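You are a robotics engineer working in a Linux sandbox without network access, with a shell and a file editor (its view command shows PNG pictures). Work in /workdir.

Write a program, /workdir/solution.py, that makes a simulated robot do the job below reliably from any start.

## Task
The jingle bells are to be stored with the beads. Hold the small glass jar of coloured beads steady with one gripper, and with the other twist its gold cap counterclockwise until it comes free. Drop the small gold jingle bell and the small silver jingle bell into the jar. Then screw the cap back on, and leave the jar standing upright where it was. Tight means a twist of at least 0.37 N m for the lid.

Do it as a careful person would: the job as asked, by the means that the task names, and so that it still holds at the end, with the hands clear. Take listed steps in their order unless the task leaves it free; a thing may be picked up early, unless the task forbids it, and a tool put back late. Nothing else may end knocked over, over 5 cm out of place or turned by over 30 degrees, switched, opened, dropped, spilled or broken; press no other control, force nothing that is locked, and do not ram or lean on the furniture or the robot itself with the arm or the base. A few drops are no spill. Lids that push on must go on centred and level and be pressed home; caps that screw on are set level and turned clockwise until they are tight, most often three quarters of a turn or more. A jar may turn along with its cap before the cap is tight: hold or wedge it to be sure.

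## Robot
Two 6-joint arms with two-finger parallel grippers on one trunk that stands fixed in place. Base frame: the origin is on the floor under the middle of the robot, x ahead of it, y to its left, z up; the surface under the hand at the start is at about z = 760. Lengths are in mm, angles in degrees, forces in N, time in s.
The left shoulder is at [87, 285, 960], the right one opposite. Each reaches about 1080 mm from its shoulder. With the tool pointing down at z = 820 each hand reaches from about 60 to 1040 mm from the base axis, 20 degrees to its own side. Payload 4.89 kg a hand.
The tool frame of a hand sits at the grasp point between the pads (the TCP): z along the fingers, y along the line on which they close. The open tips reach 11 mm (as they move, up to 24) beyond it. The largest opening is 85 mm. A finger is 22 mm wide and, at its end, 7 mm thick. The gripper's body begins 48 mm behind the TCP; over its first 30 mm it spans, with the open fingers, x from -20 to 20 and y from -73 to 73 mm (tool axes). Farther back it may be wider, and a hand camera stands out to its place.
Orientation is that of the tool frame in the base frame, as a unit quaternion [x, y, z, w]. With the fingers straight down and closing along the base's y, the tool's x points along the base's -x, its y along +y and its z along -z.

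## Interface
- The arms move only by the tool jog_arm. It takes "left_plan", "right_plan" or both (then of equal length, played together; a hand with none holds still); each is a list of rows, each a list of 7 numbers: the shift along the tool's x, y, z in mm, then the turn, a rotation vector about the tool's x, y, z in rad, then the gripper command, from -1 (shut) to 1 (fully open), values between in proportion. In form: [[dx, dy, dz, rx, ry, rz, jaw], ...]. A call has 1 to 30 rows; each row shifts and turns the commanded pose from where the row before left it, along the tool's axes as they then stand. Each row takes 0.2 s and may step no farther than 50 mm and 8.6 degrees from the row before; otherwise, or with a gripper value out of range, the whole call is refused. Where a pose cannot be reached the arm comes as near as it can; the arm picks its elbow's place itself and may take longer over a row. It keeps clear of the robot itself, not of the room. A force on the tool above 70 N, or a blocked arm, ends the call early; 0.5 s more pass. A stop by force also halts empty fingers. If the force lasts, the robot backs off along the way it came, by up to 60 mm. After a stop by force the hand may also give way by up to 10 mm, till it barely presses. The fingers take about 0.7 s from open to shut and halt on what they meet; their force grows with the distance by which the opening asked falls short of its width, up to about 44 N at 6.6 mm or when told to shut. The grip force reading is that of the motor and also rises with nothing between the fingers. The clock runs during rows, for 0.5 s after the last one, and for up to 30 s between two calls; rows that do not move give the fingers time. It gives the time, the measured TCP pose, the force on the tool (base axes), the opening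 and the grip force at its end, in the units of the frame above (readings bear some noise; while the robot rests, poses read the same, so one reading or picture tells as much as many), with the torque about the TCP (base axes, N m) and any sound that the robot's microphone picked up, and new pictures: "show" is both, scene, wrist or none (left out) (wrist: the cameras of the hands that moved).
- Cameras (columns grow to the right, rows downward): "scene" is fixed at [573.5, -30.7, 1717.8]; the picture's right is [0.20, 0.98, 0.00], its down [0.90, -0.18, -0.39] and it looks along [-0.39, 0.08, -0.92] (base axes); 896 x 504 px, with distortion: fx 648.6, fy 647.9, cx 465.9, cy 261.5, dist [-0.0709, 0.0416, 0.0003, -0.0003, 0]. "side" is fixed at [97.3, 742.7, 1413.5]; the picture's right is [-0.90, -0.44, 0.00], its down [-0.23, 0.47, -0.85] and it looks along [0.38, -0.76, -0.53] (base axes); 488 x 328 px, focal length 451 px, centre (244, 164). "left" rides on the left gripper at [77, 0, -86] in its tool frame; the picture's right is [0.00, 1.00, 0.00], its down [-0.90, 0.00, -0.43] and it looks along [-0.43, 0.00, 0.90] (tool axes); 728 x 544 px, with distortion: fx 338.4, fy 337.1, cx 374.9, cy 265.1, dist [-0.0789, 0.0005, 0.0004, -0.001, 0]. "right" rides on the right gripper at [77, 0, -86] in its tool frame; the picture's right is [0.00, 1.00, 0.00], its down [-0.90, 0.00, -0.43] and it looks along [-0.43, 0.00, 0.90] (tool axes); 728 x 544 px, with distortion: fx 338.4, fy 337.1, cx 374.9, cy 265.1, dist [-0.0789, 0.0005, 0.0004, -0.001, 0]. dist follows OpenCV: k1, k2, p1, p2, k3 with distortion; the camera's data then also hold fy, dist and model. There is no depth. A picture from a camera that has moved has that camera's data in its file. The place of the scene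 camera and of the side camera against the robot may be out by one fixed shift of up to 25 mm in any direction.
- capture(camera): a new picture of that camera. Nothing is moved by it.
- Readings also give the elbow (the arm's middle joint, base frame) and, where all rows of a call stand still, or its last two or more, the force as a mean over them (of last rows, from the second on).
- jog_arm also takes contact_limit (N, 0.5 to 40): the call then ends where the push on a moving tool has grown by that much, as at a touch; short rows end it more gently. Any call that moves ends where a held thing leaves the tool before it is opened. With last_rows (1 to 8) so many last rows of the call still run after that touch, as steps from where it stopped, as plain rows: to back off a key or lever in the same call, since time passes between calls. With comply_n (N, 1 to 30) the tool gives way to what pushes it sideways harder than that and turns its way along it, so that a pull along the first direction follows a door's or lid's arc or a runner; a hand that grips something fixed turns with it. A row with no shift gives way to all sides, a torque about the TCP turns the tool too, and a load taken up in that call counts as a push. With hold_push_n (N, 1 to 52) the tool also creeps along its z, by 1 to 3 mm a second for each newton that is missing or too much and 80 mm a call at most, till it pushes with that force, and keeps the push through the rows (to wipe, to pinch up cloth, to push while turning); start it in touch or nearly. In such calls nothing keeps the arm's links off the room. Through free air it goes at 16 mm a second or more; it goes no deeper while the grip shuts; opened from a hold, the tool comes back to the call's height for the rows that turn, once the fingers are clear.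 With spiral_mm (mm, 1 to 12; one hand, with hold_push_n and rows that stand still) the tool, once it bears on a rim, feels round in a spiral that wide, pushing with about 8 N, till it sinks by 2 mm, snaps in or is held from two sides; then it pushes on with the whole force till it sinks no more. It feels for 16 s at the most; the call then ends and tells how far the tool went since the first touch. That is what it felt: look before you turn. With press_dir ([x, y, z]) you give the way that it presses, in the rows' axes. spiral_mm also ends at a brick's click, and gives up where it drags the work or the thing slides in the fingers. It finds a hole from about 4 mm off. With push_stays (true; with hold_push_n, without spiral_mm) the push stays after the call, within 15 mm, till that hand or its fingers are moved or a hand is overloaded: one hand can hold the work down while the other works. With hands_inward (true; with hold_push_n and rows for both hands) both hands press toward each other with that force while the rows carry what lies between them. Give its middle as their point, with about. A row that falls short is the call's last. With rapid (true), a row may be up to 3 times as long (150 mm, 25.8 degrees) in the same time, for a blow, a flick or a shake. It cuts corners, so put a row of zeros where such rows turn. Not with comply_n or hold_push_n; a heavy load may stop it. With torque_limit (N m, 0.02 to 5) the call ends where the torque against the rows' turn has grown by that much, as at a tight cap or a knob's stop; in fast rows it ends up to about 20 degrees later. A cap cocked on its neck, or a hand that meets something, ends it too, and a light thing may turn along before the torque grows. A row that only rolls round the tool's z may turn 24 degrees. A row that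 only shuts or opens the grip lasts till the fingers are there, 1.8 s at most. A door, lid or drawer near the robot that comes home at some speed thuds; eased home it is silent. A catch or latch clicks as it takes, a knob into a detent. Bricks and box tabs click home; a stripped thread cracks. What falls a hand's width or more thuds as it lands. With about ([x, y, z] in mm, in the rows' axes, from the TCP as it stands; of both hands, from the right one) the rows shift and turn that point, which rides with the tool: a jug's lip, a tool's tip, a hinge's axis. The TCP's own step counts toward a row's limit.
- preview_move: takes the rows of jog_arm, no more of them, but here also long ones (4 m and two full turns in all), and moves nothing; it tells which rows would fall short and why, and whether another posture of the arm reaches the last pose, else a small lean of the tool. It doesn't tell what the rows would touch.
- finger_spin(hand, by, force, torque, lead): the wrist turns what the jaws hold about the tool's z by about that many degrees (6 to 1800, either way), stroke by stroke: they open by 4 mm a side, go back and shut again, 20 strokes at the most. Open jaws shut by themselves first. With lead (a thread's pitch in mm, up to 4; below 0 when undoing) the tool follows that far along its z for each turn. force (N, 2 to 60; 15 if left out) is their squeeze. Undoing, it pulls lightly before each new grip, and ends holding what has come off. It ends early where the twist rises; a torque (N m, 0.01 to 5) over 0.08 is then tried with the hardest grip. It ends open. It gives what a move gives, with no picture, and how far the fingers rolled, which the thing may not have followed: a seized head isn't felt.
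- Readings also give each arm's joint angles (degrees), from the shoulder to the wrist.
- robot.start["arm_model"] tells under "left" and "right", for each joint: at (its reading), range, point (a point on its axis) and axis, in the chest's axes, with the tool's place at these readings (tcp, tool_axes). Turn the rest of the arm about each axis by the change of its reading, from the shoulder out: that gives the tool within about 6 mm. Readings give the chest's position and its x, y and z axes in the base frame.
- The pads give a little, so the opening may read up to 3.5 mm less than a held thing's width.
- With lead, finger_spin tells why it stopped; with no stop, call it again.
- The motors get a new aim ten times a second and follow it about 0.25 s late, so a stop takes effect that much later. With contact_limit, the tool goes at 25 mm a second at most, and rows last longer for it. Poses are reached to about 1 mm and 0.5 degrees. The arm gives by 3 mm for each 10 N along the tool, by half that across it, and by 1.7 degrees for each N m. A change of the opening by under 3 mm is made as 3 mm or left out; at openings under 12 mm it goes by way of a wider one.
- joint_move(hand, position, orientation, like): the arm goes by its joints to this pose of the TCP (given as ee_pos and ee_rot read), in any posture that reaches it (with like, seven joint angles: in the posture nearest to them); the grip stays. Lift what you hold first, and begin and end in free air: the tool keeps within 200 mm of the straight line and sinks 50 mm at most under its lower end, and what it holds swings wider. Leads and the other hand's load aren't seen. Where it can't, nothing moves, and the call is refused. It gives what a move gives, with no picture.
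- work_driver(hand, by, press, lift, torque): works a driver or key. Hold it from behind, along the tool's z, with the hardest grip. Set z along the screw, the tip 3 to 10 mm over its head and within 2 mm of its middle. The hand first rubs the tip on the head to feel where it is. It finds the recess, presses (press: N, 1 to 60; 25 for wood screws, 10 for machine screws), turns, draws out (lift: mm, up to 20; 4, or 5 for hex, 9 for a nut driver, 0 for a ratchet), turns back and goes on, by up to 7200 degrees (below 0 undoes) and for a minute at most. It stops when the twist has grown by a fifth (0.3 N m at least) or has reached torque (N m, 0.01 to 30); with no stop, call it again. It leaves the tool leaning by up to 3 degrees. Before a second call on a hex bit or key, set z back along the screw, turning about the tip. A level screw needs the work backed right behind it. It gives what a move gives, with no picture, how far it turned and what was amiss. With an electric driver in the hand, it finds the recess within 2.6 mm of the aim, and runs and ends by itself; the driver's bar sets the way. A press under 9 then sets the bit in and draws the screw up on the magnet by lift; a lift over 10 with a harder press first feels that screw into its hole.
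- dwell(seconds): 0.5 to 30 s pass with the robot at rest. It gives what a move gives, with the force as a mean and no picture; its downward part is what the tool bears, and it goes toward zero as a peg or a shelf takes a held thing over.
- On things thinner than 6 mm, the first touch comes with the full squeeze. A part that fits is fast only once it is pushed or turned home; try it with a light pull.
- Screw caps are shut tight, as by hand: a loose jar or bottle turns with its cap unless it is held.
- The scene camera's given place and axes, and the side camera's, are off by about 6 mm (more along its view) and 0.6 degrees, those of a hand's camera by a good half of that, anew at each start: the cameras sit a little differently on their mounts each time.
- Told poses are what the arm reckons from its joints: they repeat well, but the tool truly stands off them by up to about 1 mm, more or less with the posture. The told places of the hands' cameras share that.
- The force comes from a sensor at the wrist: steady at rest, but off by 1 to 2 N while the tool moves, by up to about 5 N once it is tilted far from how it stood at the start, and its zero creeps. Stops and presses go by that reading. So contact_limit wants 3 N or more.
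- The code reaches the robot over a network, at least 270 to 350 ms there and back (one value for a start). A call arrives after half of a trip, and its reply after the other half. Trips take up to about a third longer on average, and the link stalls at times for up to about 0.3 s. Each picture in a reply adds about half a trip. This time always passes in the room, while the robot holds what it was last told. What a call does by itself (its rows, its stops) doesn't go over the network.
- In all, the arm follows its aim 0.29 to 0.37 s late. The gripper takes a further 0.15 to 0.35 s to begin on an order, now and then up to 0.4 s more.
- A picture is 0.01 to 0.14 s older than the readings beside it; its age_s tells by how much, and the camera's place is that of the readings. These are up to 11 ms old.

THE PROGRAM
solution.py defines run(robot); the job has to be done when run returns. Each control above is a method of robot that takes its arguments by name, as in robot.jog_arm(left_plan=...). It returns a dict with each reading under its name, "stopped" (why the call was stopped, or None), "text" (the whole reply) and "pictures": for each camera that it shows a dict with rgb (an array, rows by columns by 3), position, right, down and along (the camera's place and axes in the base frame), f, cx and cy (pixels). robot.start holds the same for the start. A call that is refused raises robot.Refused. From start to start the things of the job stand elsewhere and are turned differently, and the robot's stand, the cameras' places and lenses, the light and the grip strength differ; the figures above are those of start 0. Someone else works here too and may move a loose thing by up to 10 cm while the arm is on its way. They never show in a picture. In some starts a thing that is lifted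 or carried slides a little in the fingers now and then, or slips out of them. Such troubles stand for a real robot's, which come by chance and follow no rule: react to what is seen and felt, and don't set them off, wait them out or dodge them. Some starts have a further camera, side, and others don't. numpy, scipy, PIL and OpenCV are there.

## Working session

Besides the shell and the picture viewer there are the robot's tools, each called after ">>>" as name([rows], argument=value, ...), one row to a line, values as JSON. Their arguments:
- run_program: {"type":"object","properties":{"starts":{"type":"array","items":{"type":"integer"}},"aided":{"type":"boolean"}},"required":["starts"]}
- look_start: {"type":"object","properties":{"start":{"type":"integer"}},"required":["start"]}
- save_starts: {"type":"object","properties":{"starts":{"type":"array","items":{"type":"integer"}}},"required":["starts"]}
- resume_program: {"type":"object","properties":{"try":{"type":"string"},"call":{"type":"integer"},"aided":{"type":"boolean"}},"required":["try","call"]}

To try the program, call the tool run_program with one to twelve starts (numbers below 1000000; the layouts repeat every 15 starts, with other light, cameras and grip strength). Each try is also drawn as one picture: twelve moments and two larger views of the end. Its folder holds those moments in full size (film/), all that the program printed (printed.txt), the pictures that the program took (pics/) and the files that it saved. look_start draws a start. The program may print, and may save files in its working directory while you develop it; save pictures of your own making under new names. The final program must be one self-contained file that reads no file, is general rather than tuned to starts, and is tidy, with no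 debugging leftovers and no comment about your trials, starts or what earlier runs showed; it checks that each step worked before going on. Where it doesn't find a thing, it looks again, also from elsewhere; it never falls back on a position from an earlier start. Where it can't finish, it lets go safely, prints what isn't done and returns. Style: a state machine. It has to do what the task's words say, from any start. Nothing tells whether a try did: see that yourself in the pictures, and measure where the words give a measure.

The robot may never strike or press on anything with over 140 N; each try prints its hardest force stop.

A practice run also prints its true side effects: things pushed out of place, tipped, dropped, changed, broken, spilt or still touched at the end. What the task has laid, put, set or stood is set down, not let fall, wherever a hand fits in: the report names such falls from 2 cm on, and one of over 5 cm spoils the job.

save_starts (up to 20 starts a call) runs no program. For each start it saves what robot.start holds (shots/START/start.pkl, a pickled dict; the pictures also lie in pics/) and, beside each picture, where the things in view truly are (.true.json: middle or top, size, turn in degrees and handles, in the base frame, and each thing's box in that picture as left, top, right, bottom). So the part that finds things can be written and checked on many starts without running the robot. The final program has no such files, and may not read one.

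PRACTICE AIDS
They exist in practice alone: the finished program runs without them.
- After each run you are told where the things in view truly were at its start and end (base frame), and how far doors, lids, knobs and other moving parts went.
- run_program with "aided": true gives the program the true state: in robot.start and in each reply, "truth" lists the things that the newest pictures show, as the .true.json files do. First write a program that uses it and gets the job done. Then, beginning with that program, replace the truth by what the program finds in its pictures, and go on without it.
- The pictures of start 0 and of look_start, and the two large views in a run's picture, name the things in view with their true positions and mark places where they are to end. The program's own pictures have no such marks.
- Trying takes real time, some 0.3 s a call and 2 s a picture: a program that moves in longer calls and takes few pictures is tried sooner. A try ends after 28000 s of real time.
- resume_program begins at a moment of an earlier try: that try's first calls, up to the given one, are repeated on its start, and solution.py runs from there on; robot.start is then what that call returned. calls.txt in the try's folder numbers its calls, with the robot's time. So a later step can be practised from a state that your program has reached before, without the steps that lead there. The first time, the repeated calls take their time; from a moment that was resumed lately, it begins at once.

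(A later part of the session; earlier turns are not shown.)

>>> run_program(starts=[134,135,136,137,138,139,140,141,142,143])

```text
start 134: the program ran to its end; ended at 367 s after 165 calls; force stops 0; side effects: none; picture: runs/033_start134/film.png
truly, at the start (base frame, mm): bead jar middle [314.0, 127.0, 804.0], turned -68.0 degrees; jingle bell middle [510.0, 51.0, 770.0], turned 43.0 degrees; jingle bell middle [457.0, -49.0, 770.0], turned -23.0 degrees; ornament stand middle [622.0, -180.0, 864.0], turned 90.0 degrees; bead bowl middle [666.0, 0.0, 783.0], turned 90.0 degrees; yarn ball middle [678.0, 679.0, 806.0], turned 110.0 degrees; yarn end middle [736.0, 652.0, 776.0]; pipe cleaner middle [653.0, 278.0, 763.0]; gift box lid middle [770.0, -180.0, 769.0], turned 93.0 degrees; pipe cleaner middle [682.0, 278.0, 763.0]; star ornament middle [586.0, -345.0, 762.0], turned 110.0 degrees; lid middle [314.0, 127.0, 844.0], turned -68.0 degrees; rubber stamp middle [770.0, -330.0, 799.0], turned 158.0 degrees; coiling dowel middle [735.0, 230.0, 765.0], turned 94.0 degrees; mini pom-pom middle [808.0, 16.0, 771.0], turned 105.0 degrees; mini pom-pom middle [826.0, 11.0, 771.0], turned 110.0 degrees
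truly, at the end (base frame, mm): bead jar middle [313.0, 129.0, 804.0], turned -70.0 degrees; jingle bell middle [302.0, 121.0, 792.0], turned 29.0 degrees; jingle bell middle [328.0, 125.0, 795.0], turned -156.0 degrees; sponge middle [600.0, -450.0, 776.0]; star ornament middle [586.0, -345.0, 762.0], turned 110.0 degrees; lid middle [313.0, 129.0, 844.0], turned -18.0 degrees
Both bells are in the jar, and its cap is on with 0.64 N m.

start 135: the program ran to its end; ended at 363 s after 165 calls; force stops 0; side effects: none; picture: runs/033_start135/film.png
truly, at the start (base frame, mm): bead jar middle [354.0, 61.0, 804.0], turned 30.0 degrees; jingle bell middle [337.0, 204.0, 770.0], turned 94.0 degrees; jingle bell middle [407.0, -121.0, 770.0], turned -121.0 degrees; ornament stand middle [572.0, -180.0, 864.0], turned 90.0 degrees; bead bowl middle [468.0, 0.0, 783.0], turned 90.0 degrees; lid middle [354.0, 61.0, 844.0], turned 29.0 degrees; gift box lid middle [720.0, -180.0, 769.0], turned 93.0 degrees; pipe cleaner middle [632.0, 277.0, 763.0]; mini pom-pom middle [758.0, 15.0, 771.0], turned 105.0 degrees; star ornament middle [536.0, -345.0, 762.0], turned 110.0 degrees; pipe cleaner middle [603.0, 278.0, 763.0]; mini pom-pom middle [776.0, 11.0, 771.0], turned 110.0 degrees; mini pom-pom middle [766.0, 30.0, 771.0], turned 126.0 degrees; rubber stamp middle [720.0, -330.0, 799.0], turned 158.0 degrees; mini pom-pom middle [797.0, -12.0, 771.0], turned 127.0 degrees; coiling dowel middle [685.0, 230.0, 765.0], turned 94.0 degrees
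truly, at the end (base frame, mm): bead jar middle [355.0, 61.0, 804.0], turned 29.0 degrees; jingle bell middle [365.0, 51.0, 792.0], turned 59.0 degrees; jingle bell middle [353.0, 72.0, 792.0], turned 160.0 degrees; sponge middle [550.0, -450.0, 776.0]; star ornament middle [536.0, -345.0, 762.0], turned 110.0 degrees; pipe cleaner middle [603.0, 278.0, 763.0]; pipe cleaner middle [632.0, 277.0, 763.0]
Both bells are in the jar, and its cap is on with 0.61 N m.

start 136: the program ran to its end; ended at 348 s after 162 calls; force stops 0; side effects: none; picture: runs/033_start136/film.png
truly, at the start (base frame, mm): bead jar middle [397.0, 154.0, 804.0], turned -45.0 degrees; jingle bell middle [369.0, -10.0, 770.0], turned -97.0 degrees; jingle bell middle [340.0, 54.0, 770.0], turned -64.0 degrees; bead bowl middle [667.0, -50.0, 783.0], turned 90.0 degrees; yarn ball middle [629.0, 629.0, 806.0], turned 110.0 degrees; lid middle [397.0, 154.0, 844.0], turned -45.0 degrees; yarn end middle [687.0, 602.0, 776.0]; pipe cleaner middle [603.0, 228.0, 763.0]; pipe cleaner middle [632.0, 227.0, 763.0]; ornament stand middle [572.0, -230.0, 864.0], turned 90.0 degrees; mini pom-pom middle [758.0, -35.0, 771.0], turned 105.0 degrees; mini pom-pom middle [766.0, -20.0, 771.0], turned 126.0 degrees; mini pom-pom middle [776.0, -39.0, 771.0], turned 110.0 degrees; mini pom-pom middle [777.0, -6.0, 771.0], turned 152.0 degrees; mini pom-pom middle [783.0, -22.0, 771.0], turned 94.0 degrees; mini pom-pom middle [795.0, -9.0, 771.0], turned 148.0 degrees
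truly, at the end (base frame, mm): bead jar middle [399.0, 153.0, 804.0], turned -46.0 degrees; jingle bell middle [394.0, 143.0, 790.0], turned 98.0 degrees; jingle bell middle [412.0, 155.0, 793.0], turned -4.0 degrees; sponge middle [550.0, -500.0, 776.0]; star ornament middle [536.0, -395.0, 762.0], turned 110.0 degrees; yarn ball middle [629.0, 629.0, 806.0], turned 110.0 degrees; lid middle [399.0, 153.0, 844.0], turned -39.0 degrees; ornament stand middle [572.0, -230.0, 864.0], turned 90.0 degrees; yarn end middle [687.0, 602.0, 776.0]; rubber stamp middle [720.0, -380.0, 799.0], turned 158.0 degrees
truly, parts that move: brown first winding arch turns from 0 (shut) to 120 (open) degrees: 0 at the start, 0 to 0 on the way, 0 at the end
Both bells are in the jar, and its cap is on with 0.67 N m.

start 137: the program ran to its end; ended at 375 s after 180 calls; force stops 0; side effects: none; picture: runs/033_start137/film.png
truly, at the start (base frame, mm): bead jar middle [307.0, 48.0, 804.0], turned -154.0 degrees; jingle bell middle [367.0, -218.0, 770.0], turned -112.0 degrees; jingle bell middle [323.0, -33.0, 770.0], turned 11.0 degrees; pipe cleaner middle [653.0, 278.0, 763.0]; pipe cleaner middle [682.0, 277.0, 763.0]; ornament stand middle [622.0, -180.0, 864.0], turned 90.0 degrees; coiling dowel middle [735.0, 230.0, 765.0], turned 94.0 degrees; star ornament middle [586.0, -345.0, 762.0], turned 110.0 degrees; rubber stamp middle [770.0, -330.0, 799.0], turned 158.0 degrees; wooden base middle [820.0, 190.0, 765.0], turned 90.0 degrees; sponge middle [600.0, -450.0, 776.0]; gift box lid middle [770.0, -180.0, 769.0], turned 93.0 degrees; bead bowl middle [694.0, 0.0, 783.0], turned 90.0 degrees; toy hat brim middle [900.0, 175.0, 762.0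], turned 90.0 degrees
truly, at the end (base frame, mm): bead jar middle [305.0, 48.0, 804.0], turned -155.0 degrees; jingle bell middle [295.0, 56.0, 790.0], turned -60.0 degrees; jingle bell middle [306.0, 46.0, 796.0], turned 3.0 degrees; sponge middle [600.0, -450.0, 776.0]; star ornament middle [586.0, -345.0, 762.0], turned 110.0 degrees; yarn ball middle [679.0, 679.0, 806.0], turned 110.0 degrees; pipe cleaner middle [653.0, 278.0, 763.0]
Both bells are in the jar, and its cap is on with 0.62 N m.

start 138: the program ran to its end; ended at 399 s after 181 calls; force stops 0; side effects: none; picture: runs/033_start138/film.png
truly, at the start (base frame, mm): bead jar middle [314.0, 204.0, 804.0], turned -111.0 degrees; jingle bell middle [389.0, 92.0, 770.0], turned 56.0 degrees; jingle bell middle [295.0, -191.0, 770.0], turned -71.0 degrees; yarn ball middle [679.0, 629.0, 806.0], turned 110.0 degrees; yarn end middle [737.0, 602.0, 776.0]; bead bowl middle [659.0, -50.0, 783.0], turned 90.0 degrees; pipe cleaner middle [653.0, 228.0, 763.0]; pipe cleaner middle [682.0, 227.0, 763.0]; ornament stand middle [622.0, -230.0, 864.0], turned 90.0 degrees; lid middle [314.0, 204.0, 844.0], turned -111.0 degrees
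truly, at the end (base frame, mm): bead jar middle [313.0, 204.0, 804.0], turned -110.0 degrees; jingle bell middle [299.0, 205.0, 791.0], turned 64.0 degrees; jingle bell middle [322.0, 193.0, 795.0], turned -39.0 degrees; sponge middle [600.0, -500.0, 776.0]; lid middle [313.0, 204.0, 844.0], turned -58.0 degrees; star ornament middle [586.0, -395.0, 762.0], turned 110.0 degrees; yarn ball middle [679.0, 629.0, 806.0], turned 110.0 degrees
Both bells are in the jar, and its cap is on with 0.65 N m.

start 139: the program ran to its end; ended at 387 s after 173 calls; force stops 0; side effects: none; picture: runs/033_start139/film.png
truly, at the start (base frame, mm): bead jar middle [397.0, 225.0, 804.0], turned -76.0 degrees; jingle bell middle [297.0, -220.0, 770.0], turned 47.0 degrees; jingle bell middle [344.0, -139.0, 770.0], turned 157.0 degrees; lid middle [397.0, 225.0, 844.0], turned -76.0 degrees; pipe cleaner middle [603.0, 228.0, 763.0]; pipe cleaner middle [632.0, 227.0, 763.0]; bead bowl middle [550.0, -91.0, 783.0], turned 90.0 degrees; yarn ball middle [629.0, 629.0, 806.0], turned 110.0 degrees; yarn end middle [687.0, 602.0, 776.0]; coiling dowel middle [685.0, 180.0, 765.0], turned 94.0 degrees; ornament stand middle [572.0, -230.0, 864.0], turned 90.0 degrees; gift box lid middle [720.0, -230.0, 769.0], turned 93.0 degrees; brown first winding arch middle [892.0, 300.0, 769.0], turned to 0.0 degrees (shut 0.0, open 120.0); wooden base middle [770.0, 140.0, 765.0], turned 90.0 degrees; mini pom-pom middle [758.0, -35.0, 771.0], turned 105.0 degrees; pom-pom maker middle [908.0, 303.0, 771.0], turned 110.0 degrees
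truly, at the end (base frame, mm): bead jar middle [397.0, 223.0, 804.0], turned -77.0 degrees; jingle bell middle [386.0, 214.0, 792.0], turned 170.0 degrees; jingle bell middle [399.0, 219.0, 798.0], turned 148.0 degrees; sponge middle [550.0, -500.0, 776.0]; lid middle [397.0, 223.0, 844.0], turned -25.0 degrees; star ornament middle [536.0, -395.0, 762.0], turned 110.0 degrees; yarn ball middle [629.0, 629.0, 806.0], turned 110.0 degrees; ornament stand middle [572.0, -230.0, 864.0], turned 90.0 degrees; yarn end middle [687.0, 602.0, 776.0]; rubber stamp middle [720.0, -380.0, 799.0], turned 158.0 degrees
truly, parts that move: brown first winding arch turns from 0 (shut) to 120 (open) degrees: 0 at the start, 0 to 0 on the way, 0 at the end
Both bells are in the jar, and its cap is on with 0.64 N m.

start 140: the program ran to its end; ended at 369 s after 170 calls; force stops 0; side effects: none; picture: runs/033_start140/film.png
truly, at the start (base frame, mm): bead jar middle [257.0, 137.0, 804.0], turned 177.0 degrees; jingle bell middle [311.0, 9.0, 770.0], turned -29.0 degrees; jingle bell middle [352.0, -145.0, 770.0], turned -142.0 degrees; ornament stand middle [572.0, -180.0, 864.0], turned 90.0 degrees; bead bowl middle [502.0, 0.0, 783.0], turned 90.0 degrees; gift box lid middle [720.0, -180.0, 769.0], turned 93.0 degrees; pipe cleaner middle [603.0, 278.0, 763.0]; lid middle [257.0, 137.0, 844.0], turned 177.0 degrees; mini pom-pom middle [758.0, 15.0, 771.0], turned 105.0 degrees; pipe cleaner middle [632.0, 277.0, 763.0]; mini pom-pom middle [776.0, 11.0, 771.0], turned 110.0 degrees; rubber stamp middle [720.0, -330.0, 799.0], turned 158.0 degrees; mini pom-pom middle [766.0, 30.0, 771.0], turned 126.0 degrees; mini pom-pom middle [797.0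, -12.0, 771.0], turned 127.0 degrees; gift box middle [840.0, -180.0, 795.0], turned 90.0 degrees; star ornament middle [536.0, -345.0, 762.0], turned 110.0 degrees
truly, at the end (base frame, mm): bead jar middle [258.0, 137.0, 804.0], turned 177.0 degrees; jingle bell middle [255.0, 151.0, 790.0], turned 6.0 degrees; jingle bell middle [267.0, 135.0, 796.0], turned 173.0 degrees; sponge middle [550.0, -450.0, 776.0]; star ornament middle [536.0, -345.0, 762.0], turned 110.0 degrees; pipe cleaner middle [603.0, 278.0, 763.0]; lid middle [258.0, 137.0, 844.0], turned -133.0 degrees; pipe cleaner middle [632.0, 277.0, 763.0]
Both bells are in the jar, and its cap is on with 0.65 N m.

start 141: the program ran to its end; ended at 348 s after 163 calls; force stops 0; side effects: none; picture: runs/033_start141/film.png
truly, at the start (base frame, mm): bead jar middle [283.0, 97.0, 804.0], turned -104.0 degrees; jingle bell middle [322.0, -87.0, 770.0], turned 0.0 degrees; jingle bell middle [441.0, -29.0, 770.0], turned 132.0 degrees; ornament stand middle [572.0, -80.0, 864.0], turned 90.0 degrees; star ornament middle [536.0, -245.0, 762.0], turned 110.0 degrees; rubber stamp middle [720.0, -230.0, 799.0], turned 158.0 degrees; pipe cleaner middle [603.0, 378.0, 763.0]; sponge middle [550.0, -350.0, 776.0]; pipe cleaner middle [632.0, 377.0, 763.0]; coiling dowel middle [685.0, 330.0, 765.0], turned 94.0 degrees; gift box lid middle [720.0, -80.0, 769.0], turned 93.0 degrees; bead bowl middle [550.0, 71.0, 783.0], turned 90.0 degrees; lid middle [283.0, 97.0, 844.0], turned -104.0 degrees; wooden base middle [770.0, 290.0, 765.0], turned 90.0 degrees; ink pad middle [720.0, -350.0, 768.0], turned 90.0 degrees; mini pom-pom middle [766.0, 130.0, 771.0], turned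 126.0 degrees
truly, at the end (base frame, mm): bead jar middle [283.0, 97.0, 804.0], turned -105.0 degrees; jingle bell middle [271.0, 97.0, 791.0], turned -70.0 degrees; jingle bell middle [295.0, 88.0, 793.0], turned -14.0 degrees; sponge middle [550.0, -350.0, 776.0]; pipe cleaner middle [603.0, 378.0, 763.0]; pipe cleaner middle [632.0, 377.0, 763.0]; star ornament middle [536.0, -245.0, 762.0], turned 110.0 degrees; coiling dowel middle [685.0, 330.0, 765.0], turned 94.0 degrees
Both bells are in the jar, and its cap is on with 0.64 N m.

start 142: the program ran to its end; ended at 373 s after 171 calls; force stops 0; side effects: none; picture: runs/033_start142/film.png
truly, at the start (base frame, mm): bead jar middle [411.0, 141.0, 804.0], turned 95.0 degrees; jingle bell middle [441.0, -73.0, 770.0], turned 101.0 degrees; jingle bell middle [246.0, -248.0, 770.0], turned -92.0 degrees; lid middle [411.0, 141.0, 844.0], turned 95.0 degrees; ornament stand middle [572.0, -230.0, 864.0], turned 90.0 degrees; pipe cleaner middle [603.0, 228.0, 763.0]; bead bowl middle [599.0, -50.0, 783.0], turned 90.0 degrees; pipe cleaner middle [632.0, 227.0, 763.0]; star ornament middle [536.0, -395.0, 762.0], turned 110.0 degrees; gift box lid middle [720.0, -230.0, 769.0], turned 93.0 degrees; coiling dowel middle [685.0, 180.0, 765.0], turned 94.0 degrees; rubber stamp middle [720.0, -380.0, 799.0], turned 158.0 degrees; sponge middle [550.0, -500.0, 776.0]; wooden base middle [770.0, 140.0, 765.0], turned 90.0 degrees; mini pom-pom middle [758.0, -35.0, 771.0], turned 105.0 degrees; gift box middle [840.0, -230.0, 795.0], turned 90.0 degrees
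truly, at the end (base frame, mm): bead jar middle [410.0, 139.0, 804.0], turned 95.0 degrees; jingle bell middle [418.0, 146.0, 793.0], turned 74.0 degrees; jingle bell middle [396.0, 140.0, 793.0], turned -85.0 degrees; sponge middle [550.0, -500.0, 776.0]; star ornament middle [536.0, -395.0, 762.0], turned 110.0 degrees; yarn ball middle [629.0, 629.0, 806.0], turned 110.0 degrees; lid middle [410.0, 139.0, 844.0], turned 146.0 degrees; ornament stand middle [572.0, -230.0, 864.0], turned 90.0 degrees; yarn end middle [687.0, 602.0, 776.0]
Both bells are in the jar, and its cap is on with 0.69 N m.

start 143: the program ran to its end; ended at 337 s after 160 calls; force stops 0; side effects: none; picture: runs/033_start143/film.png
truly, at the start (base frame, mm): bead jar middle [293.0, -21.0, 804.0], turned -95.0 degrees; jingle bell middle [310.0, 34.0, 770.0], turned -179.0 degrees; jingle bell middle [419.0, -70.0, 770.0], turned 123.0 degrees; ornament stand middle [622.0, -180.0, 864.0], turned 90.0 degrees; rubber stamp middle [770.0, -330.0, 799.0], turned 158.0 degrees; star ornament middle [586.0, -345.0, 762.0], turned 110.0 degrees; gift box lid middle [770.0, -180.0, 769.0], turned 93.0 degrees; sponge middle [600.0, -450.0, 776.0]; gift box middle [890.0, -180.0, 795.0], turned 90.0 degrees; pipe cleaner middle [653.0, 278.0, 763.0]; ink pad middle [770.0, -450.0, 768.0], turned 90.0 degrees; pipe cleaner middle [682.0, 277.0, 763.0]; bead bowl middle [501.0, 0.0, 783.0], turned 90.0 degrees; coiling dowel middle [735.0, 230.0, 765.0], turned 94.0 degrees; lid middle [293.0, -21.0, 844.0], turned -95.0 degrees
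truly, at the end (base frame, mm): bead jar middle [293.0, -21.0, 804.0], turned -95.0 degrees; jingle bell middle [282.0, -23.0, 791.0], turned 46.0 degrees; jingle bell middle [302.0, -32.0, 796.0], turned 150.0 degrees; sponge middle [600.0, -450.0, 776.0]; star ornament middle [586.0, -345.0, 762.0], turned 110.0 degrees; pipe cleaner middle [653.0, 278.0, 763.0]
Both bells are in the jar, and its cap is on with 0.64 N m.
```

```bash
cd /workdir; cat runs/033_start13[46]/printed.txt
```

```text
Both bells are in the jar, and its cap is on with 0.64 N m.
Both bells are in the jar, and its cap is on with 0.67 N m.
```

View /workdir/runs/033_start136/film.png

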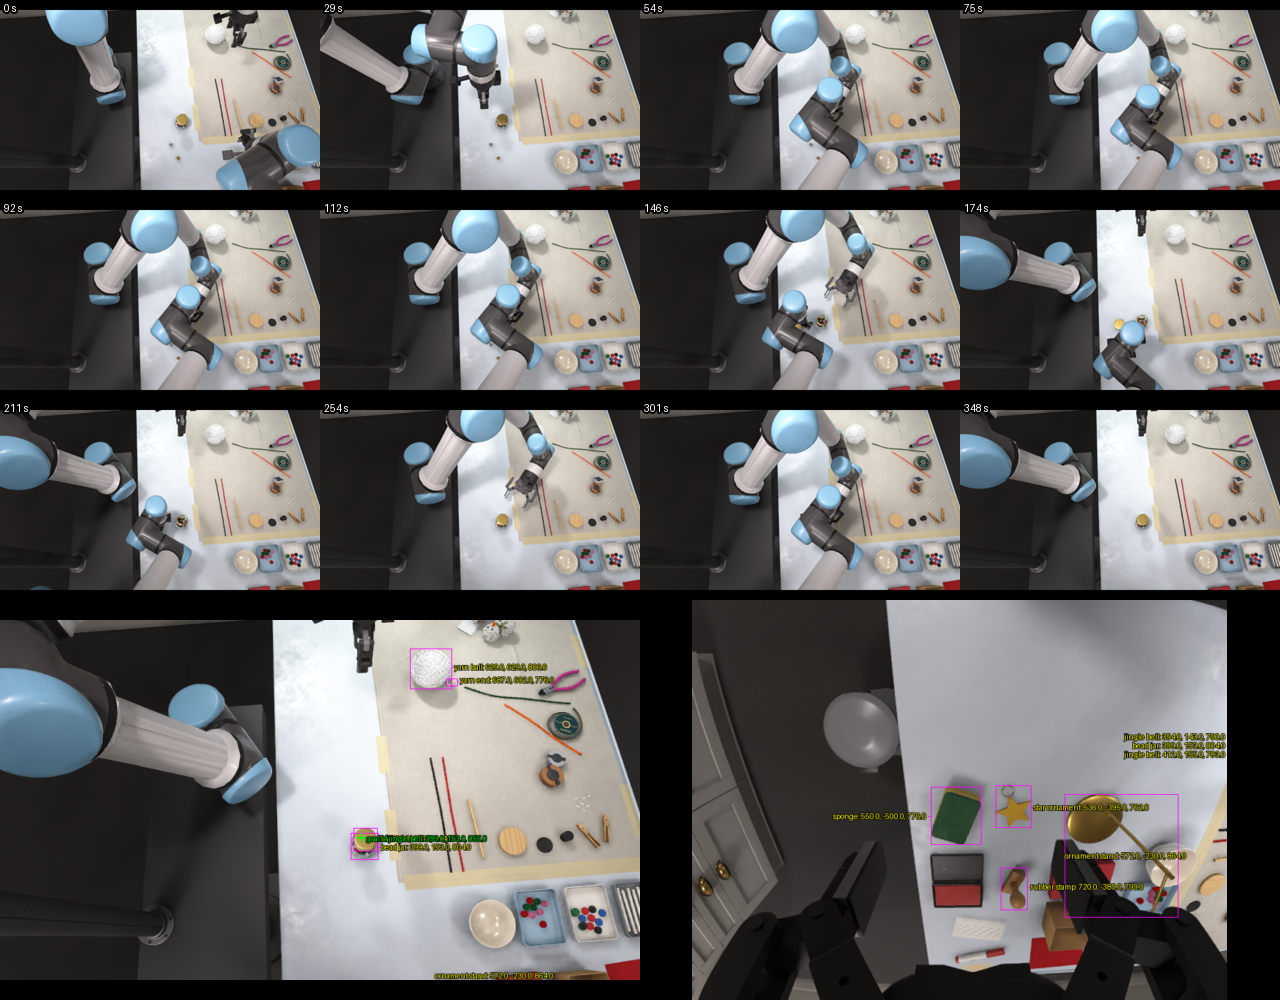

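>>> run_program(starts=[144,145,146,147,148,149,150,151,152,153])

```text
start 144: the program ran to its end; ended at 364 s after 166 calls; force stops 0; side effects: none; picture: runs/034_start144/film.png
truly, at the start (base frame, mm): bead jar middle [314.0, 204.0, 804.0], turned -146.0 degrees; jingle bell middle [248.0, -39.0, 770.0], turned -156.0 degrees; jingle bell middle [504.0, 57.0, 770.0], turned -161.0 degrees; yarn ball middle [679.0, 679.0, 806.0], turned 110.0 degrees; bead bowl middle [600.0, -33.0, 783.0], turned 90.0 degrees; yarn end middle [737.0, 652.0, 776.0]; lid middle [314.0, 204.0, 844.0], turned -146.0 degrees; ornament stand middle [622.0, -180.0, 864.0], turned 90.0 degrees
truly, at the end (base frame, mm): bead jar middle [314.0, 204.0, 804.0], turned -145.0 degrees; jingle bell middle [303.0, 213.0, 790.0], turned -41.0 degrees; jingle bell middle [314.0, 202.0, 798.0], turned 179.0 degrees; sponge middle [600.0, -450.0, 776.0]; lid middle [314.0, 204.0, 844.0], turned -98.0 degrees; star ornament middle [586.0, -345.0, 762.0], turned 110.0 degrees
Both bells are in the jar, and its cap is on with 0.71 N m.

start 145: the program ran to its end; ended at 376 s after 166 calls; force stops 0; side effects: none; picture: runs/034_start145/film.png
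truly, at the start (base frame, mm): bead jar middle [468.0, 157.0, 804.0], turned -90.0 degrees; jingle bell middle [326.0, -118.0, 770.0], turned -147.0 degrees; jingle bell middle [325.0, -5.0, 770.0], turned 143.0 degrees; ornament stand middle [622.0, -180.0, 864.0], turned 90.0 degrees; bead bowl middle [497.0, 0.0, 783.0], turned 90.0 degrees; yarn ball middle [678.0, 679.0, 806.0], turned 110.0 degrees; lid middle [468.0, 157.0, 844.0], turned -90.0 degrees; star ornament middle [586.0, -345.0, 762.0], turned 110.0 degrees; gift box lid middle [770.0, -180.0, 769.0], turned 93.0 degrees; pipe cleaner middle [653.0, 278.0, 763.0]; pipe cleaner middle [682.0, 278.0, 763.0]; yarn end middle [736.0, 652.0, 776.0]; rubber stamp middle [770.0, -330.0, 799.0], turned 158.0 degrees; coiling dowel middle [735.0, 230.0, 765.0], turned 94.0 degrees; mini pom-pom middle [808.0, 16.0, 771.0], turned 105.0 degrees; sponge middle [600.0, -450.0, 776.0]
truly, at the end (base frame, mm): bead jar middle [467.0, 156.0, 804.0], turned -90.0 degrees; jingle bell middle [456.0, 155.0, 791.0], turned 157.0 degrees; jingle bell middle [480.0, 144.0, 795.0], turned -103.0 degrees; sponge middle [600.0, -450.0, 776.0]; star ornament middle [586.0, -345.0, 762.0], turned 110.0 degrees; lid middle [467.0, 156.0, 844.0], turned -39.0 degrees; yarn ball middle [678.0, 679.0, 806.0], turned 110.0 degrees
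Both bells are in the jar, and its cap is on with 0.62 N m.

start 146: the program ran to its end; ended at 373 s after 169 calls; force stops 0; side effects: none; picture: runs/034_start146/film.png
truly, at the start (base frame, mm): bead jar middle [418.0, 203.0, 804.0], turned 165.0 degrees; jingle bell middle [291.0, 136.0, 770.0], turned -6.0 degrees; jingle bell middle [318.0, 49.0, 770.0], turned -73.0 degrees; bead bowl middle [667.0, 0.0, 783.0], turned 90.0 degrees; lid middle [418.0, 203.0, 844.0], turned 165.0 degrees; mini pom-pom middle [758.0, 15.0, 771.0], turned 105.0 degrees; ornament stand middle [572.0, -180.0, 864.0], turned 90.0 degrees; mini pom-pom middle [766.0, 30.0, 771.0], turned 126.0 degrees; mini pom-pom middle [776.0, 11.0, 771.0], turned 110.0 degrees; mini pom-pom middle [777.0, 44.0, 771.0], turned 152.0 degrees; mini pom-pom middle [783.0, 28.0, 771.0], turned 94.0 degrees; mini pom-pom middle [795.0, 41.0, 771.0], turned 148.0 degrees; mini pom-pom middle [796.0, 16.0, 771.0], turned 133.0 degrees; pom-pom tray middle [790.0, 5.0, 771.0], turned 90.0 degrees; mini pom-pom middle [797.0, -12.0, 771.0], turned 127.0 degrees; coiling dowel middle [685.0, 230.0, 765.0], turned 94.0 degrees
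truly, at the end (base frame, mm): bead jar middle [418.0, 203.0, 804.0], turned 164.0 degrees; jingle bell middle [414.0, 212.0, 792.0], turned 36.0 degrees; jingle bell middle [432.0, 196.0, 796.0], turned -43.0 degrees; sponge middle [550.0, -450.0, 776.0]; lid middle [418.0, 203.0, 844.0], turned -143.0 degrees; star ornament middle [536.0, -345.0, 762.0], turned 110.0 degrees; yarn ball middle [629.0, 679.0, 806.0], turned 110.0 degrees; pipe cleaner middle [603.0, 278.0, 763.0]; pipe cleaner middle [632.0, 277.0, 763.0]
Both bells are in the jar, and its cap is on with 0.66 N m.

start 147: the program ran to its end; ended at 399 s after 180 calls; force stops 0; side effects: none; picture: runs/034_start147/film.png
truly, at the start (base frame, mm): bead jar middle [228.0, -148.0, 804.0], turned -69.0 degrees; jingle bell middle [251.0, 31.0, 770.0], turned 164.0 degrees; jingle bell middle [214.0, -3.0, 770.0], turned 93.0 degrees; bead bowl middle [598.0, -50.0, 783.0], turned 90.0 degrees; star ornament middle [536.0, -395.0, 762.0], turned 110.0 degrees; lid middle [228.0, -148.0, 844.0], turned -69.0 degrees; sponge middle [550.0, -500.0, 776.0]; ornament stand middle [572.0, -230.0, 864.0], turned 90.0 degrees; rubber stamp middle [720.0, -380.0, 799.0], turned 158.0 degrees; mini pom-pom middle [758.0, -34.0, 771.0], turned 105.0 degrees; pipe cleaner middle [603.0, 228.0, 763.0]; mini pom-pom middle [766.0, -19.0, 771.0], turned 126.0 degrees; coiling dowel middle [685.0, 180.0, 765.0], turned 94.0 degrees; pipe cleaner middle [632.0, 228.0, 763.0]; mini pom-pom middle [776.0, -39.0, 771.0], turned 110.0 degrees; mini pom-pom middle [777.0, -6.0, 771.0], turned 152.0 degrees
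truly, at the end (base frame, mm): bead jar middle [228.0, -149.0, 804.0], turned -69.0 degrees; jingle bell middle [220.0, -160.0, 791.0], turned -151.0 degrees; jingle bell middle [242.0, -147.0, 794.0], turned 142.0 degrees; sponge middle [550.0, -500.0, 776.0]; star ornament middle [536.0, -395.0, 762.0], turned 110.0 degrees; ornament stand middle [572.0, -230.0, 864.0], turned 90.0 degrees; lid middle [228.0, -149.0, 844.0], turned -18.0 degrees; rubber stamp middle [720.0, -380.0, 799.0], turned 158.0 degrees; pipe cleaner middle [603.0, 228.0, 763.0]
Both bells are in the jar, and its cap is on with 0.65 N m.

start 148: the program ran to its end; ended at 362 s after 165 calls; force stops 0; side effects: none; picture: runs/034_start148/film.png
truly, at the start (base frame, mm): bead jar middle [353.0, 101.0, 804.0], turned 129.0 degrees; jingle bell middle [255.0, -113.0, 770.0], turned -86.0 degrees; jingle bell middle [435.0, -176.0, 770.0], turned -59.0 degrees; ornament stand middle [572.0, -180.0, 864.0], turned 90.0 degrees; pipe cleaner middle [603.0, 278.0, 763.0]; star ornament middle [536.0, -345.0, 762.0], turned 110.0 degrees; pipe cleaner middle [632.0, 277.0, 763.0]; rubber stamp middle [720.0, -330.0, 799.0], turned 158.0 degrees; gift box lid middle [720.0, -180.0, 769.0], turned 93.0 degrees; coiling dowel middle [685.0, 230.0, 765.0], turned 94.0 degrees; lid middle [353.0, 101.0, 844.0], turned 129.0 degrees; sponge middle [550.0, -450.0, 776.0]; wooden base middle [770.0, 190.0, 765.0], turned 90.0 degrees; bead bowl middle [621.0, 0.0, 783.0], turned 90.0 degrees; gift box middle [840.0, -180.0, 795.0], turned 90.0 degrees; ink pad middle [720.0, -450.0, 768.0], turned 90.0 degrees
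truly, at the end (base frame, mm): bead jar middle [353.0, 102.0, 804.0], turned 128.0 degrees; jingle bell middle [362.0, 113.0, 791.0], turned -50.0 degrees; jingle bell middle [336.0, 97.0, 797.0], turned 96.0 degrees; sponge middle [550.0, -450.0, 776.0]; star ornament middle [536.0, -345.0, 762.0], turned 110.0 degrees; pipe cleaner middle [603.0, 278.0, 763.0]; pipe cleaner middle [632.0, 277.0, 763.0]; lid middle [353.0, 102.0, 844.0], turned 176.0 degrees
Both bells are in the jar, and its cap is on with 0.63 N m.

start 149: the program ran to its end; ended at 404 s after 188 calls; force stops 0; side effects: none; picture: runs/034_start149/film.png
truly, at the start (base frame, mm): bead jar middle [314.0, 127.0, 804.0], turned -68.0 degrees; jingle bell middle [510.0, 51.0, 770.0], turned 43.0 degrees; jingle bell middle [457.0, -49.0, 770.0], turned -23.0 degrees; ornament stand middle [622.0, -180.0, 864.0], turned 90.0 degrees; lid middle [314.0, 127.0, 844.0], turned -68.0 degrees; bead bowl middle [666.0, 0.0, 783.0], turned 90.0 degrees; star ornament middle [586.0, -345.0, 762.0], turned 110.0 degrees; pipe cleaner middle [653.0, 278.0, 763.0]; gift box lid middle [770.0, -180.0, 769.0], turned 93.0 degrees; pipe cleaner middle [682.0, 277.0, 763.0]
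truly, at the end (base frame, mm): bead jar middle [313.0, 128.0, 804.0], turned -69.0 degrees; jingle bell middle [301.0, 119.0, 791.0], turned 28.0 degrees; jingle bell middle [330.0, 128.0, 794.0], turned -136.0 degrees; sponge middle [600.0, -450.0, 776.0]; star ornament middle [586.0, -345.0, 762.0], turned 110.0 degrees; lid middle [313.0, 128.0, 844.0], turned -11.0 degrees; yarn ball middle [679.0, 679.0, 806.0], turned 110.0 degrees
Both bells are in the jar, and its cap is on with 0.63 N m.

start 150: the program ran to its end; ended at 367 s after 167 calls; force stops 0; side effects: none; picture: runs/034_start150/film.png
truly, at the start (base frame, mm): bead jar middle [354.0, 61.0, 804.0], turned 30.0 degrees; jingle bell middle [337.0, 204.0, 770.0], turned 94.0 degrees; jingle bell middle [407.0, -121.0, 770.0], turned -121.0 degrees; ornament stand middle [572.0, -180.0, 864.0], turned 90.0 degrees; bead bowl middle [468.0, 0.0, 783.0], turned 90.0 degrees; lid middle [354.0, 61.0, 844.0], turned 29.0 degrees; gift box lid middle [720.0, -180.0, 769.0], turned 93.0 degrees; pipe cleaner middle [603.0, 278.0, 763.0]; pipe cleaner middle [632.0, 277.0, 763.0]; star ornament middle [536.0, -345.0, 762.0], turned 110.0 degrees; rubber stamp middle [720.0, -330.0, 799.0], turned 158.0 degrees; yarn ball middle [629.0, 679.0, 806.0], turned 110.0 degrees
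truly, at the end (base frame, mm): bead jar middle [354.0, 60.0, 804.0], turned 28.0 degrees; jingle bell middle [363.0, 51.0, 791.0], turned 64.0 degrees; jingle bell middle [347.0, 74.0, 798.0], turned -8.0 degrees; sponge middle [550.0, -450.0, 776.0]; star ornament middle [536.0, -345.0, 762.0], turned 110.0 degrees; yarn ball middle [629.0, 679.0, 806.0], turned 110.0 degrees; pipe cleaner middle [603.0, 278.0, 763.0]; pipe cleaner middle [632.0, 277.0, 763.0]; yarn end middle [687.0, 652.0, 776.0]
Both bells are in the jar, and its cap is on with 0.66 N m.

start 151: the program ran to its end; ended at 355 s after 169 calls; force stops 0; side effects: none; picture: runs/034_start151/film.png
truly, at the start (base frame, mm): bead jar middle [397.0, 154.0, 804.0], turned -45.0 degrees; jingle bell middle [369.0, -10.0, 770.0], turned -97.0 degrees; jingle bell middle [340.0, 54.0, 770.0], turned -64.0 degrees; lid middle [397.0, 154.0, 844.0], turned -45.0 degrees; yarn ball middle [629.0, 629.0, 806.0], turned 110.0 degrees; pipe cleaner middle [632.0, 227.0, 763.0]; pipe cleaner middle [603.0, 228.0, 763.0]; yarn end middle [687.0, 602.0, 776.0]; coiling dowel middle [685.0, 180.0, 765.0], turned 94.0 degrees; bead bowl middle [667.0, -50.0, 783.0], turned 90.0 degrees; brown first winding arch middle [892.0, 300.0, 769.0], turned to 0.0 degrees (shut 0.0, open 120.0); ornament stand middle [572.0, -230.0, 864.0], turned 90.0 degrees; pom-pom maker middle [908.0, 303.0, 771.0], turned 110.0 degrees; pipe cleaner middle [874.0, 550.0, 763.0]; wooden base middle [770.0, 140.0, 765.0], turned 90.0 degrees; pipe cleaner middle [921.0, 445.0, 763.0]
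truly, at the end (base frame, mm): bead jar middle [398.0, 153.0, 804.0], turned -46.0 degrees; jingle bell middle [392.0, 143.0, 790.0], turned 90.0 degrees; jingle bell middle [410.0, 161.0, 795.0], turned 73.0 degrees; sponge middle [550.0, -500.0, 776.0]; star ornament middle [536.0, -395.0, 762.0], turned 110.0 degrees; yarn ball middle [629.0, 629.0, 806.0], turned 110.0 degrees; lid middle [398.0, 153.0, 844.0], turned -40.0 degrees; ornament stand middle [572.0, -230.0, 864.0], turned 90.0 degrees; rubber stamp middle [720.0, -380.0, 799.0], turned 158.0 degrees
truly, parts that move: brown first winding arch turns from 0 (shut) to 120 (open) degrees: 0 at the start, 0 to 0 on the way, 0 at the end
Both bells are in the jar, and its cap is on with 0.66 N m.

start 152: the program ran to its end; ended at 339 s after 161 calls; force stops 0; side effects: none; picture: runs/034_start152/film.png
truly, at the start (base frame, mm): bead jar middle [307.0, 48.0, 804.0], turned -154.0 degrees; jingle bell middle [367.0, -218.0, 770.0], turned -112.0 degrees; jingle bell middle [323.0, -33.0, 770.0], turned 11.0 degrees; pipe cleaner middle [653.0, 278.0, 763.0]; pipe cleaner middle [682.0, 277.0, 763.0]; coiling dowel middle [735.0, 230.0, 765.0], turned 94.0 degrees; bead bowl middle [694.0, 0.0, 783.0], turned 90.0 degrees; wooden base middle [820.0, 190.0, 765.0], turned 90.0 degrees; sponge middle [600.0, -450.0, 776.0]; star ornament middle [586.0, -345.0, 762.0], turned 110.0 degrees; rubber stamp middle [770.0, -330.0, 799.0], turned 158.0 degrees; lid middle [307.0, 48.0, 844.0], turned -154.0 degrees; mini pom-pom middle [827.0, 44.0, 771.0], turned 152.0 degrees; mini pom-pom middle [816.0, 30.0, 771.0], turned 126.0 degrees; ornament stand middle [622.0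, -180.0, 864.0], turned 90.0 degrees; mini pom-pom middle [808.0, 15.0, 771.0], turned 105.0 degrees
truly, at the end (base frame, mm): bead jar middle [306.0, 47.0, 804.0], turned -154.0 degrees; jingle bell middle [296.0, 58.0, 791.0], turned -159.0 degrees; jingle bell middle [307.0, 44.0, 796.0], turned -27.0 degrees; sponge middle [600.0, -450.0, 776.0]; star ornament middle [586.0, -345.0, 762.0], turned 110.0 degrees; yarn ball middle [679.0, 679.0, 806.0], turned 110.0 degrees; pipe cleaner middle [653.0, 278.0, 763.0]
Both bells are in the jar, and its cap is on with 0.63 N m.

start 153: the program ran to its end; ended at 374 s after 168 calls; force stops 0; side effects: none; picture: runs/034_start153/film.png
truly, at the start (base frame, mm): bead jar middle [314.0, 204.0, 804.0], turned -111.0 degrees; jingle bell middle [389.0, 92.0, 770.0], turned 56.0 degrees; jingle bell middle [295.0, -191.0, 770.0], turned -71.0 degrees; lid middle [314.0, 204.0, 844.0], turned -111.0 degrees; yarn ball middle [679.0, 629.0, 806.0], turned 110.0 degrees; bead bowl middle [659.0, -50.0, 783.0], turned 90.0 degrees; ornament stand middle [622.0, -230.0, 864.0], turned 90.0 degrees; yarn end middle [737.0, 602.0, 776.0]; pipe cleaner middle [653.0, 228.0, 763.0]
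truly, at the end (base frame, mm): bead jar middle [314.0, 205.0, 804.0], turned -106.0 degrees; jingle bell middle [302.0, 206.0, 791.0], turned 26.0 degrees; jingle bell middle [316.0, 214.0, 796.0], turned 5.0 degrees; sponge middle [600.0, -500.0, 776.0]; lid middle [314.0, 205.0, 844.0], turned -61.0 degrees; star ornament middle [586.0, -395.0, 762.0], turned 110.0 degrees
Both bells are in the jar, and its cap is on with 0.61 N m.
```

```bash
cd /workdir; head -30 runs/034_start149/calls.txt | cut -c1-200; for d in runs/033_* runs/034_*; do echo "$d calls $(wc -l < $d/calls.txt) captures $(grep -c capture $d/calls.txt) printed $(wc -l < $d/printed.txt)"; done
```

```text
1 1.8 s jog_arm
2 2.2 s capture
3 2.8 s capture
4 4.7 s jog_arm
5 5.1 s capture
6 5.7 s capture
7 8.0 s jog_arm
8 8.3 s capture
9 8.8 s capture
10 10.8 s jog_arm
11 11.1 s capture
12 11.7 s capture
13 28.0 s jog_arm
14 32.3 s jog_arm
15 32.7 s capture
16 37.5 s jog_arm
17 37.9 s capture
18 41.3 s jog_arm
19 41.7 s capture
20 45.2 s jog_arm
21 45.6 s capture
22 48.1 s jog_arm
23 54.0 s jog_arm
24 54.4 s capture
25 58.0 s jog_arm
26 58.4 s capture
27 61.9 s jog_arm
28 64.2 s jog_arm
29 67.1 s jog_arm
30 69.0 s jog_arm
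runs/033_start134 calls 165 captures 43 printed 1
runs/033_start135 calls 165 captures 43 printed 1
runs/033_start136 calls 162 captures 43 printed 1
runs/033_start137 calls 180 captures 43 printed 1
runs/033_start138 calls 181 captures 43 printed 1
runs/033_start139 calls 173 captures 43 printed 1
runs/033_start140 calls 170 captures 43 printed 1
runs/033_start141 calls 163 captures 43 printed 1
runs/033_start142 calls 171 captures 43 printed 1
runs/033_start143 calls 160 captures 43 printed 1
runs/034_start144 calls 166 captures 43 printed 1
runs/034_start145 calls 166 captures 43 printed 1
runs/034_start146 calls 169 captures 43 printed 1
runs/034_start147 calls 180 captures 51 printed 1
runs/034_start148 calls 165 captures 43 printed 1
runs/034_start149 calls 188 captures 52 printed 1
runs/034_start150 calls 167 captures 43 printed 1
runs/034_start151 calls 169 captures 43 printed 1
runs/034_start152 calls 161 captures 43 printed 1
runs/034_start153 calls 168 captures 43 printed 1
```

View /workdir/runs/034_start149/film.png

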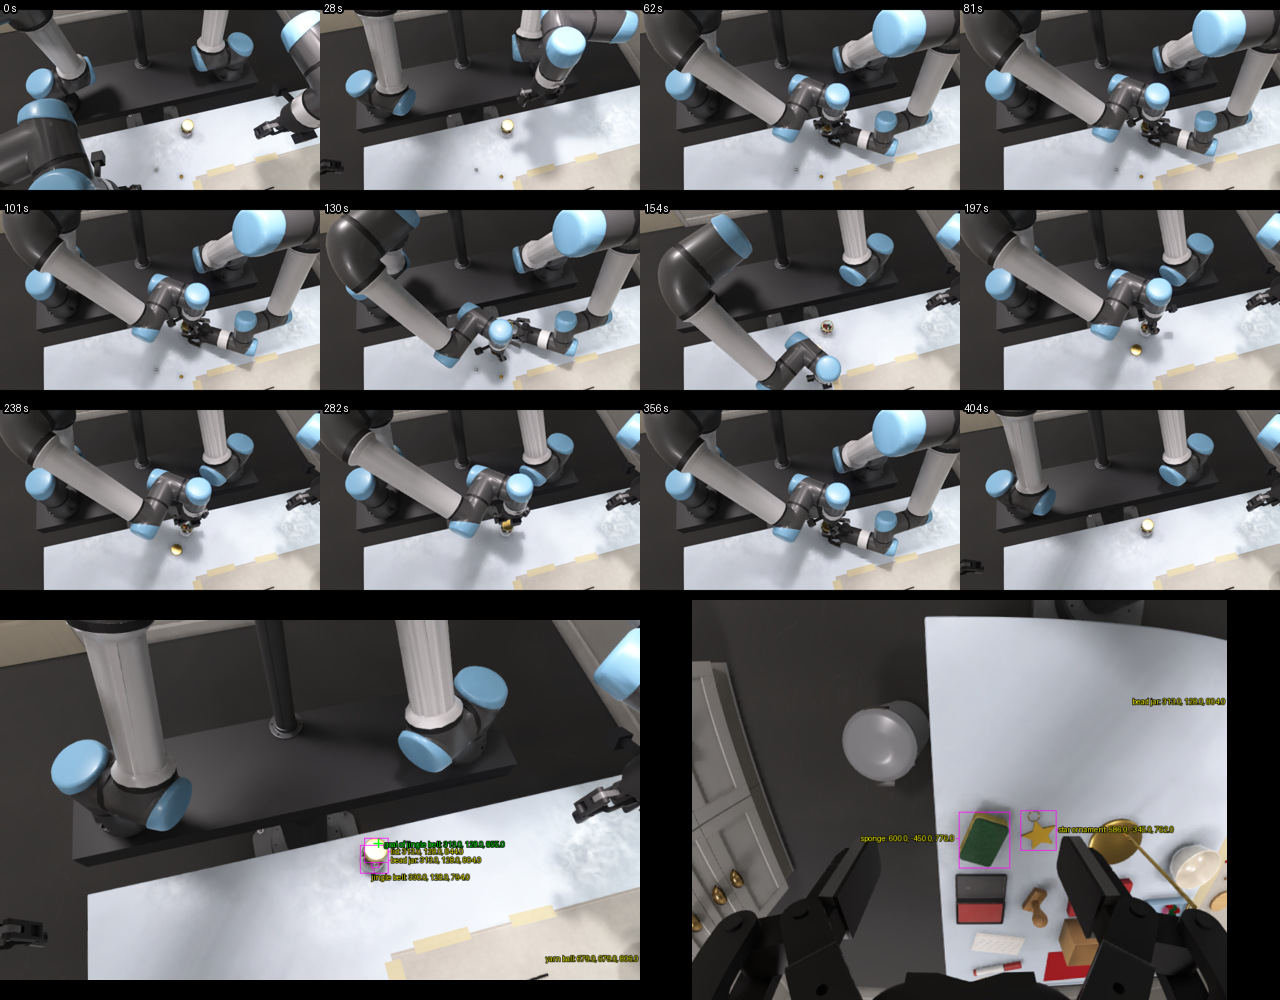

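```bash
cd /workdir && ls runs/034_start149/pics | grep png | tr '\n' ' '; echo; ls runs/034_start147/pics | grep png | head -20 | tr '\n' ' '; python3 - <<'E'
import glob
from PIL import Image, ImageDraw
fs=sorted(glob.glob('/workdir/runs/034_start149/pics/*.png'))
fs=[f for f in fs if 'right' in f or 'left' in f][-28:-8]
W,H=364,272
im=Image.new('RGB',(W*5,H*4))
for i,f in enumerate(fs):
    t=Image.open(f).convert('RGB').resize((W,H)); ImageDraw.Draw(t).text((4,4),f.split('/')[-1],fill=(255,0,0)); im.paste(t,((i%5)*W,(i//5)*H))
im.save('/workdir/tmp/m149.png')
E
```

```text
000_left.png 000_right.png 000_scene.png 000_side.png 002_left.png 003_right.png 005_left.png 007_right.png 009_left.png 010_right.png 013_left.png 014_right.png 018_left.png 021_left.png 023_left.png 026_left.png 030_right.png 032_right.png 071_right.png 078_right.png 085_right.png 092_right.png 096_right.png 099_right.png 105_right.png 109_right.png 110_right.png 112_right.png 115_right.png 117_right.png 119_right.png 121_right.png 126_right.png 129_right.png 136_right.png 139_right.png 141_right.png 143_right.png 145_right.png 147_right.png 150_right.png 153_right.png 157_right.png 163_right.png 168_right.png 170_right.png 172_right.png 176_left.png 178_left.png 180_left.png 182_left.png 186_right.png 188_right.png 216_right.png 218_right.png 223_left.png 
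000_left.png 000_right.png 000_scene.png 000_side.png 002_left.png 003_right.png 006_left.png 007_right.png 009_left.png 010_right.png 013_left.png 014_right.png 017_left.png 018_right.png 020_left.png 021_right.png 024_left.png 025_right.png 027_left.png 028_right.png 
```

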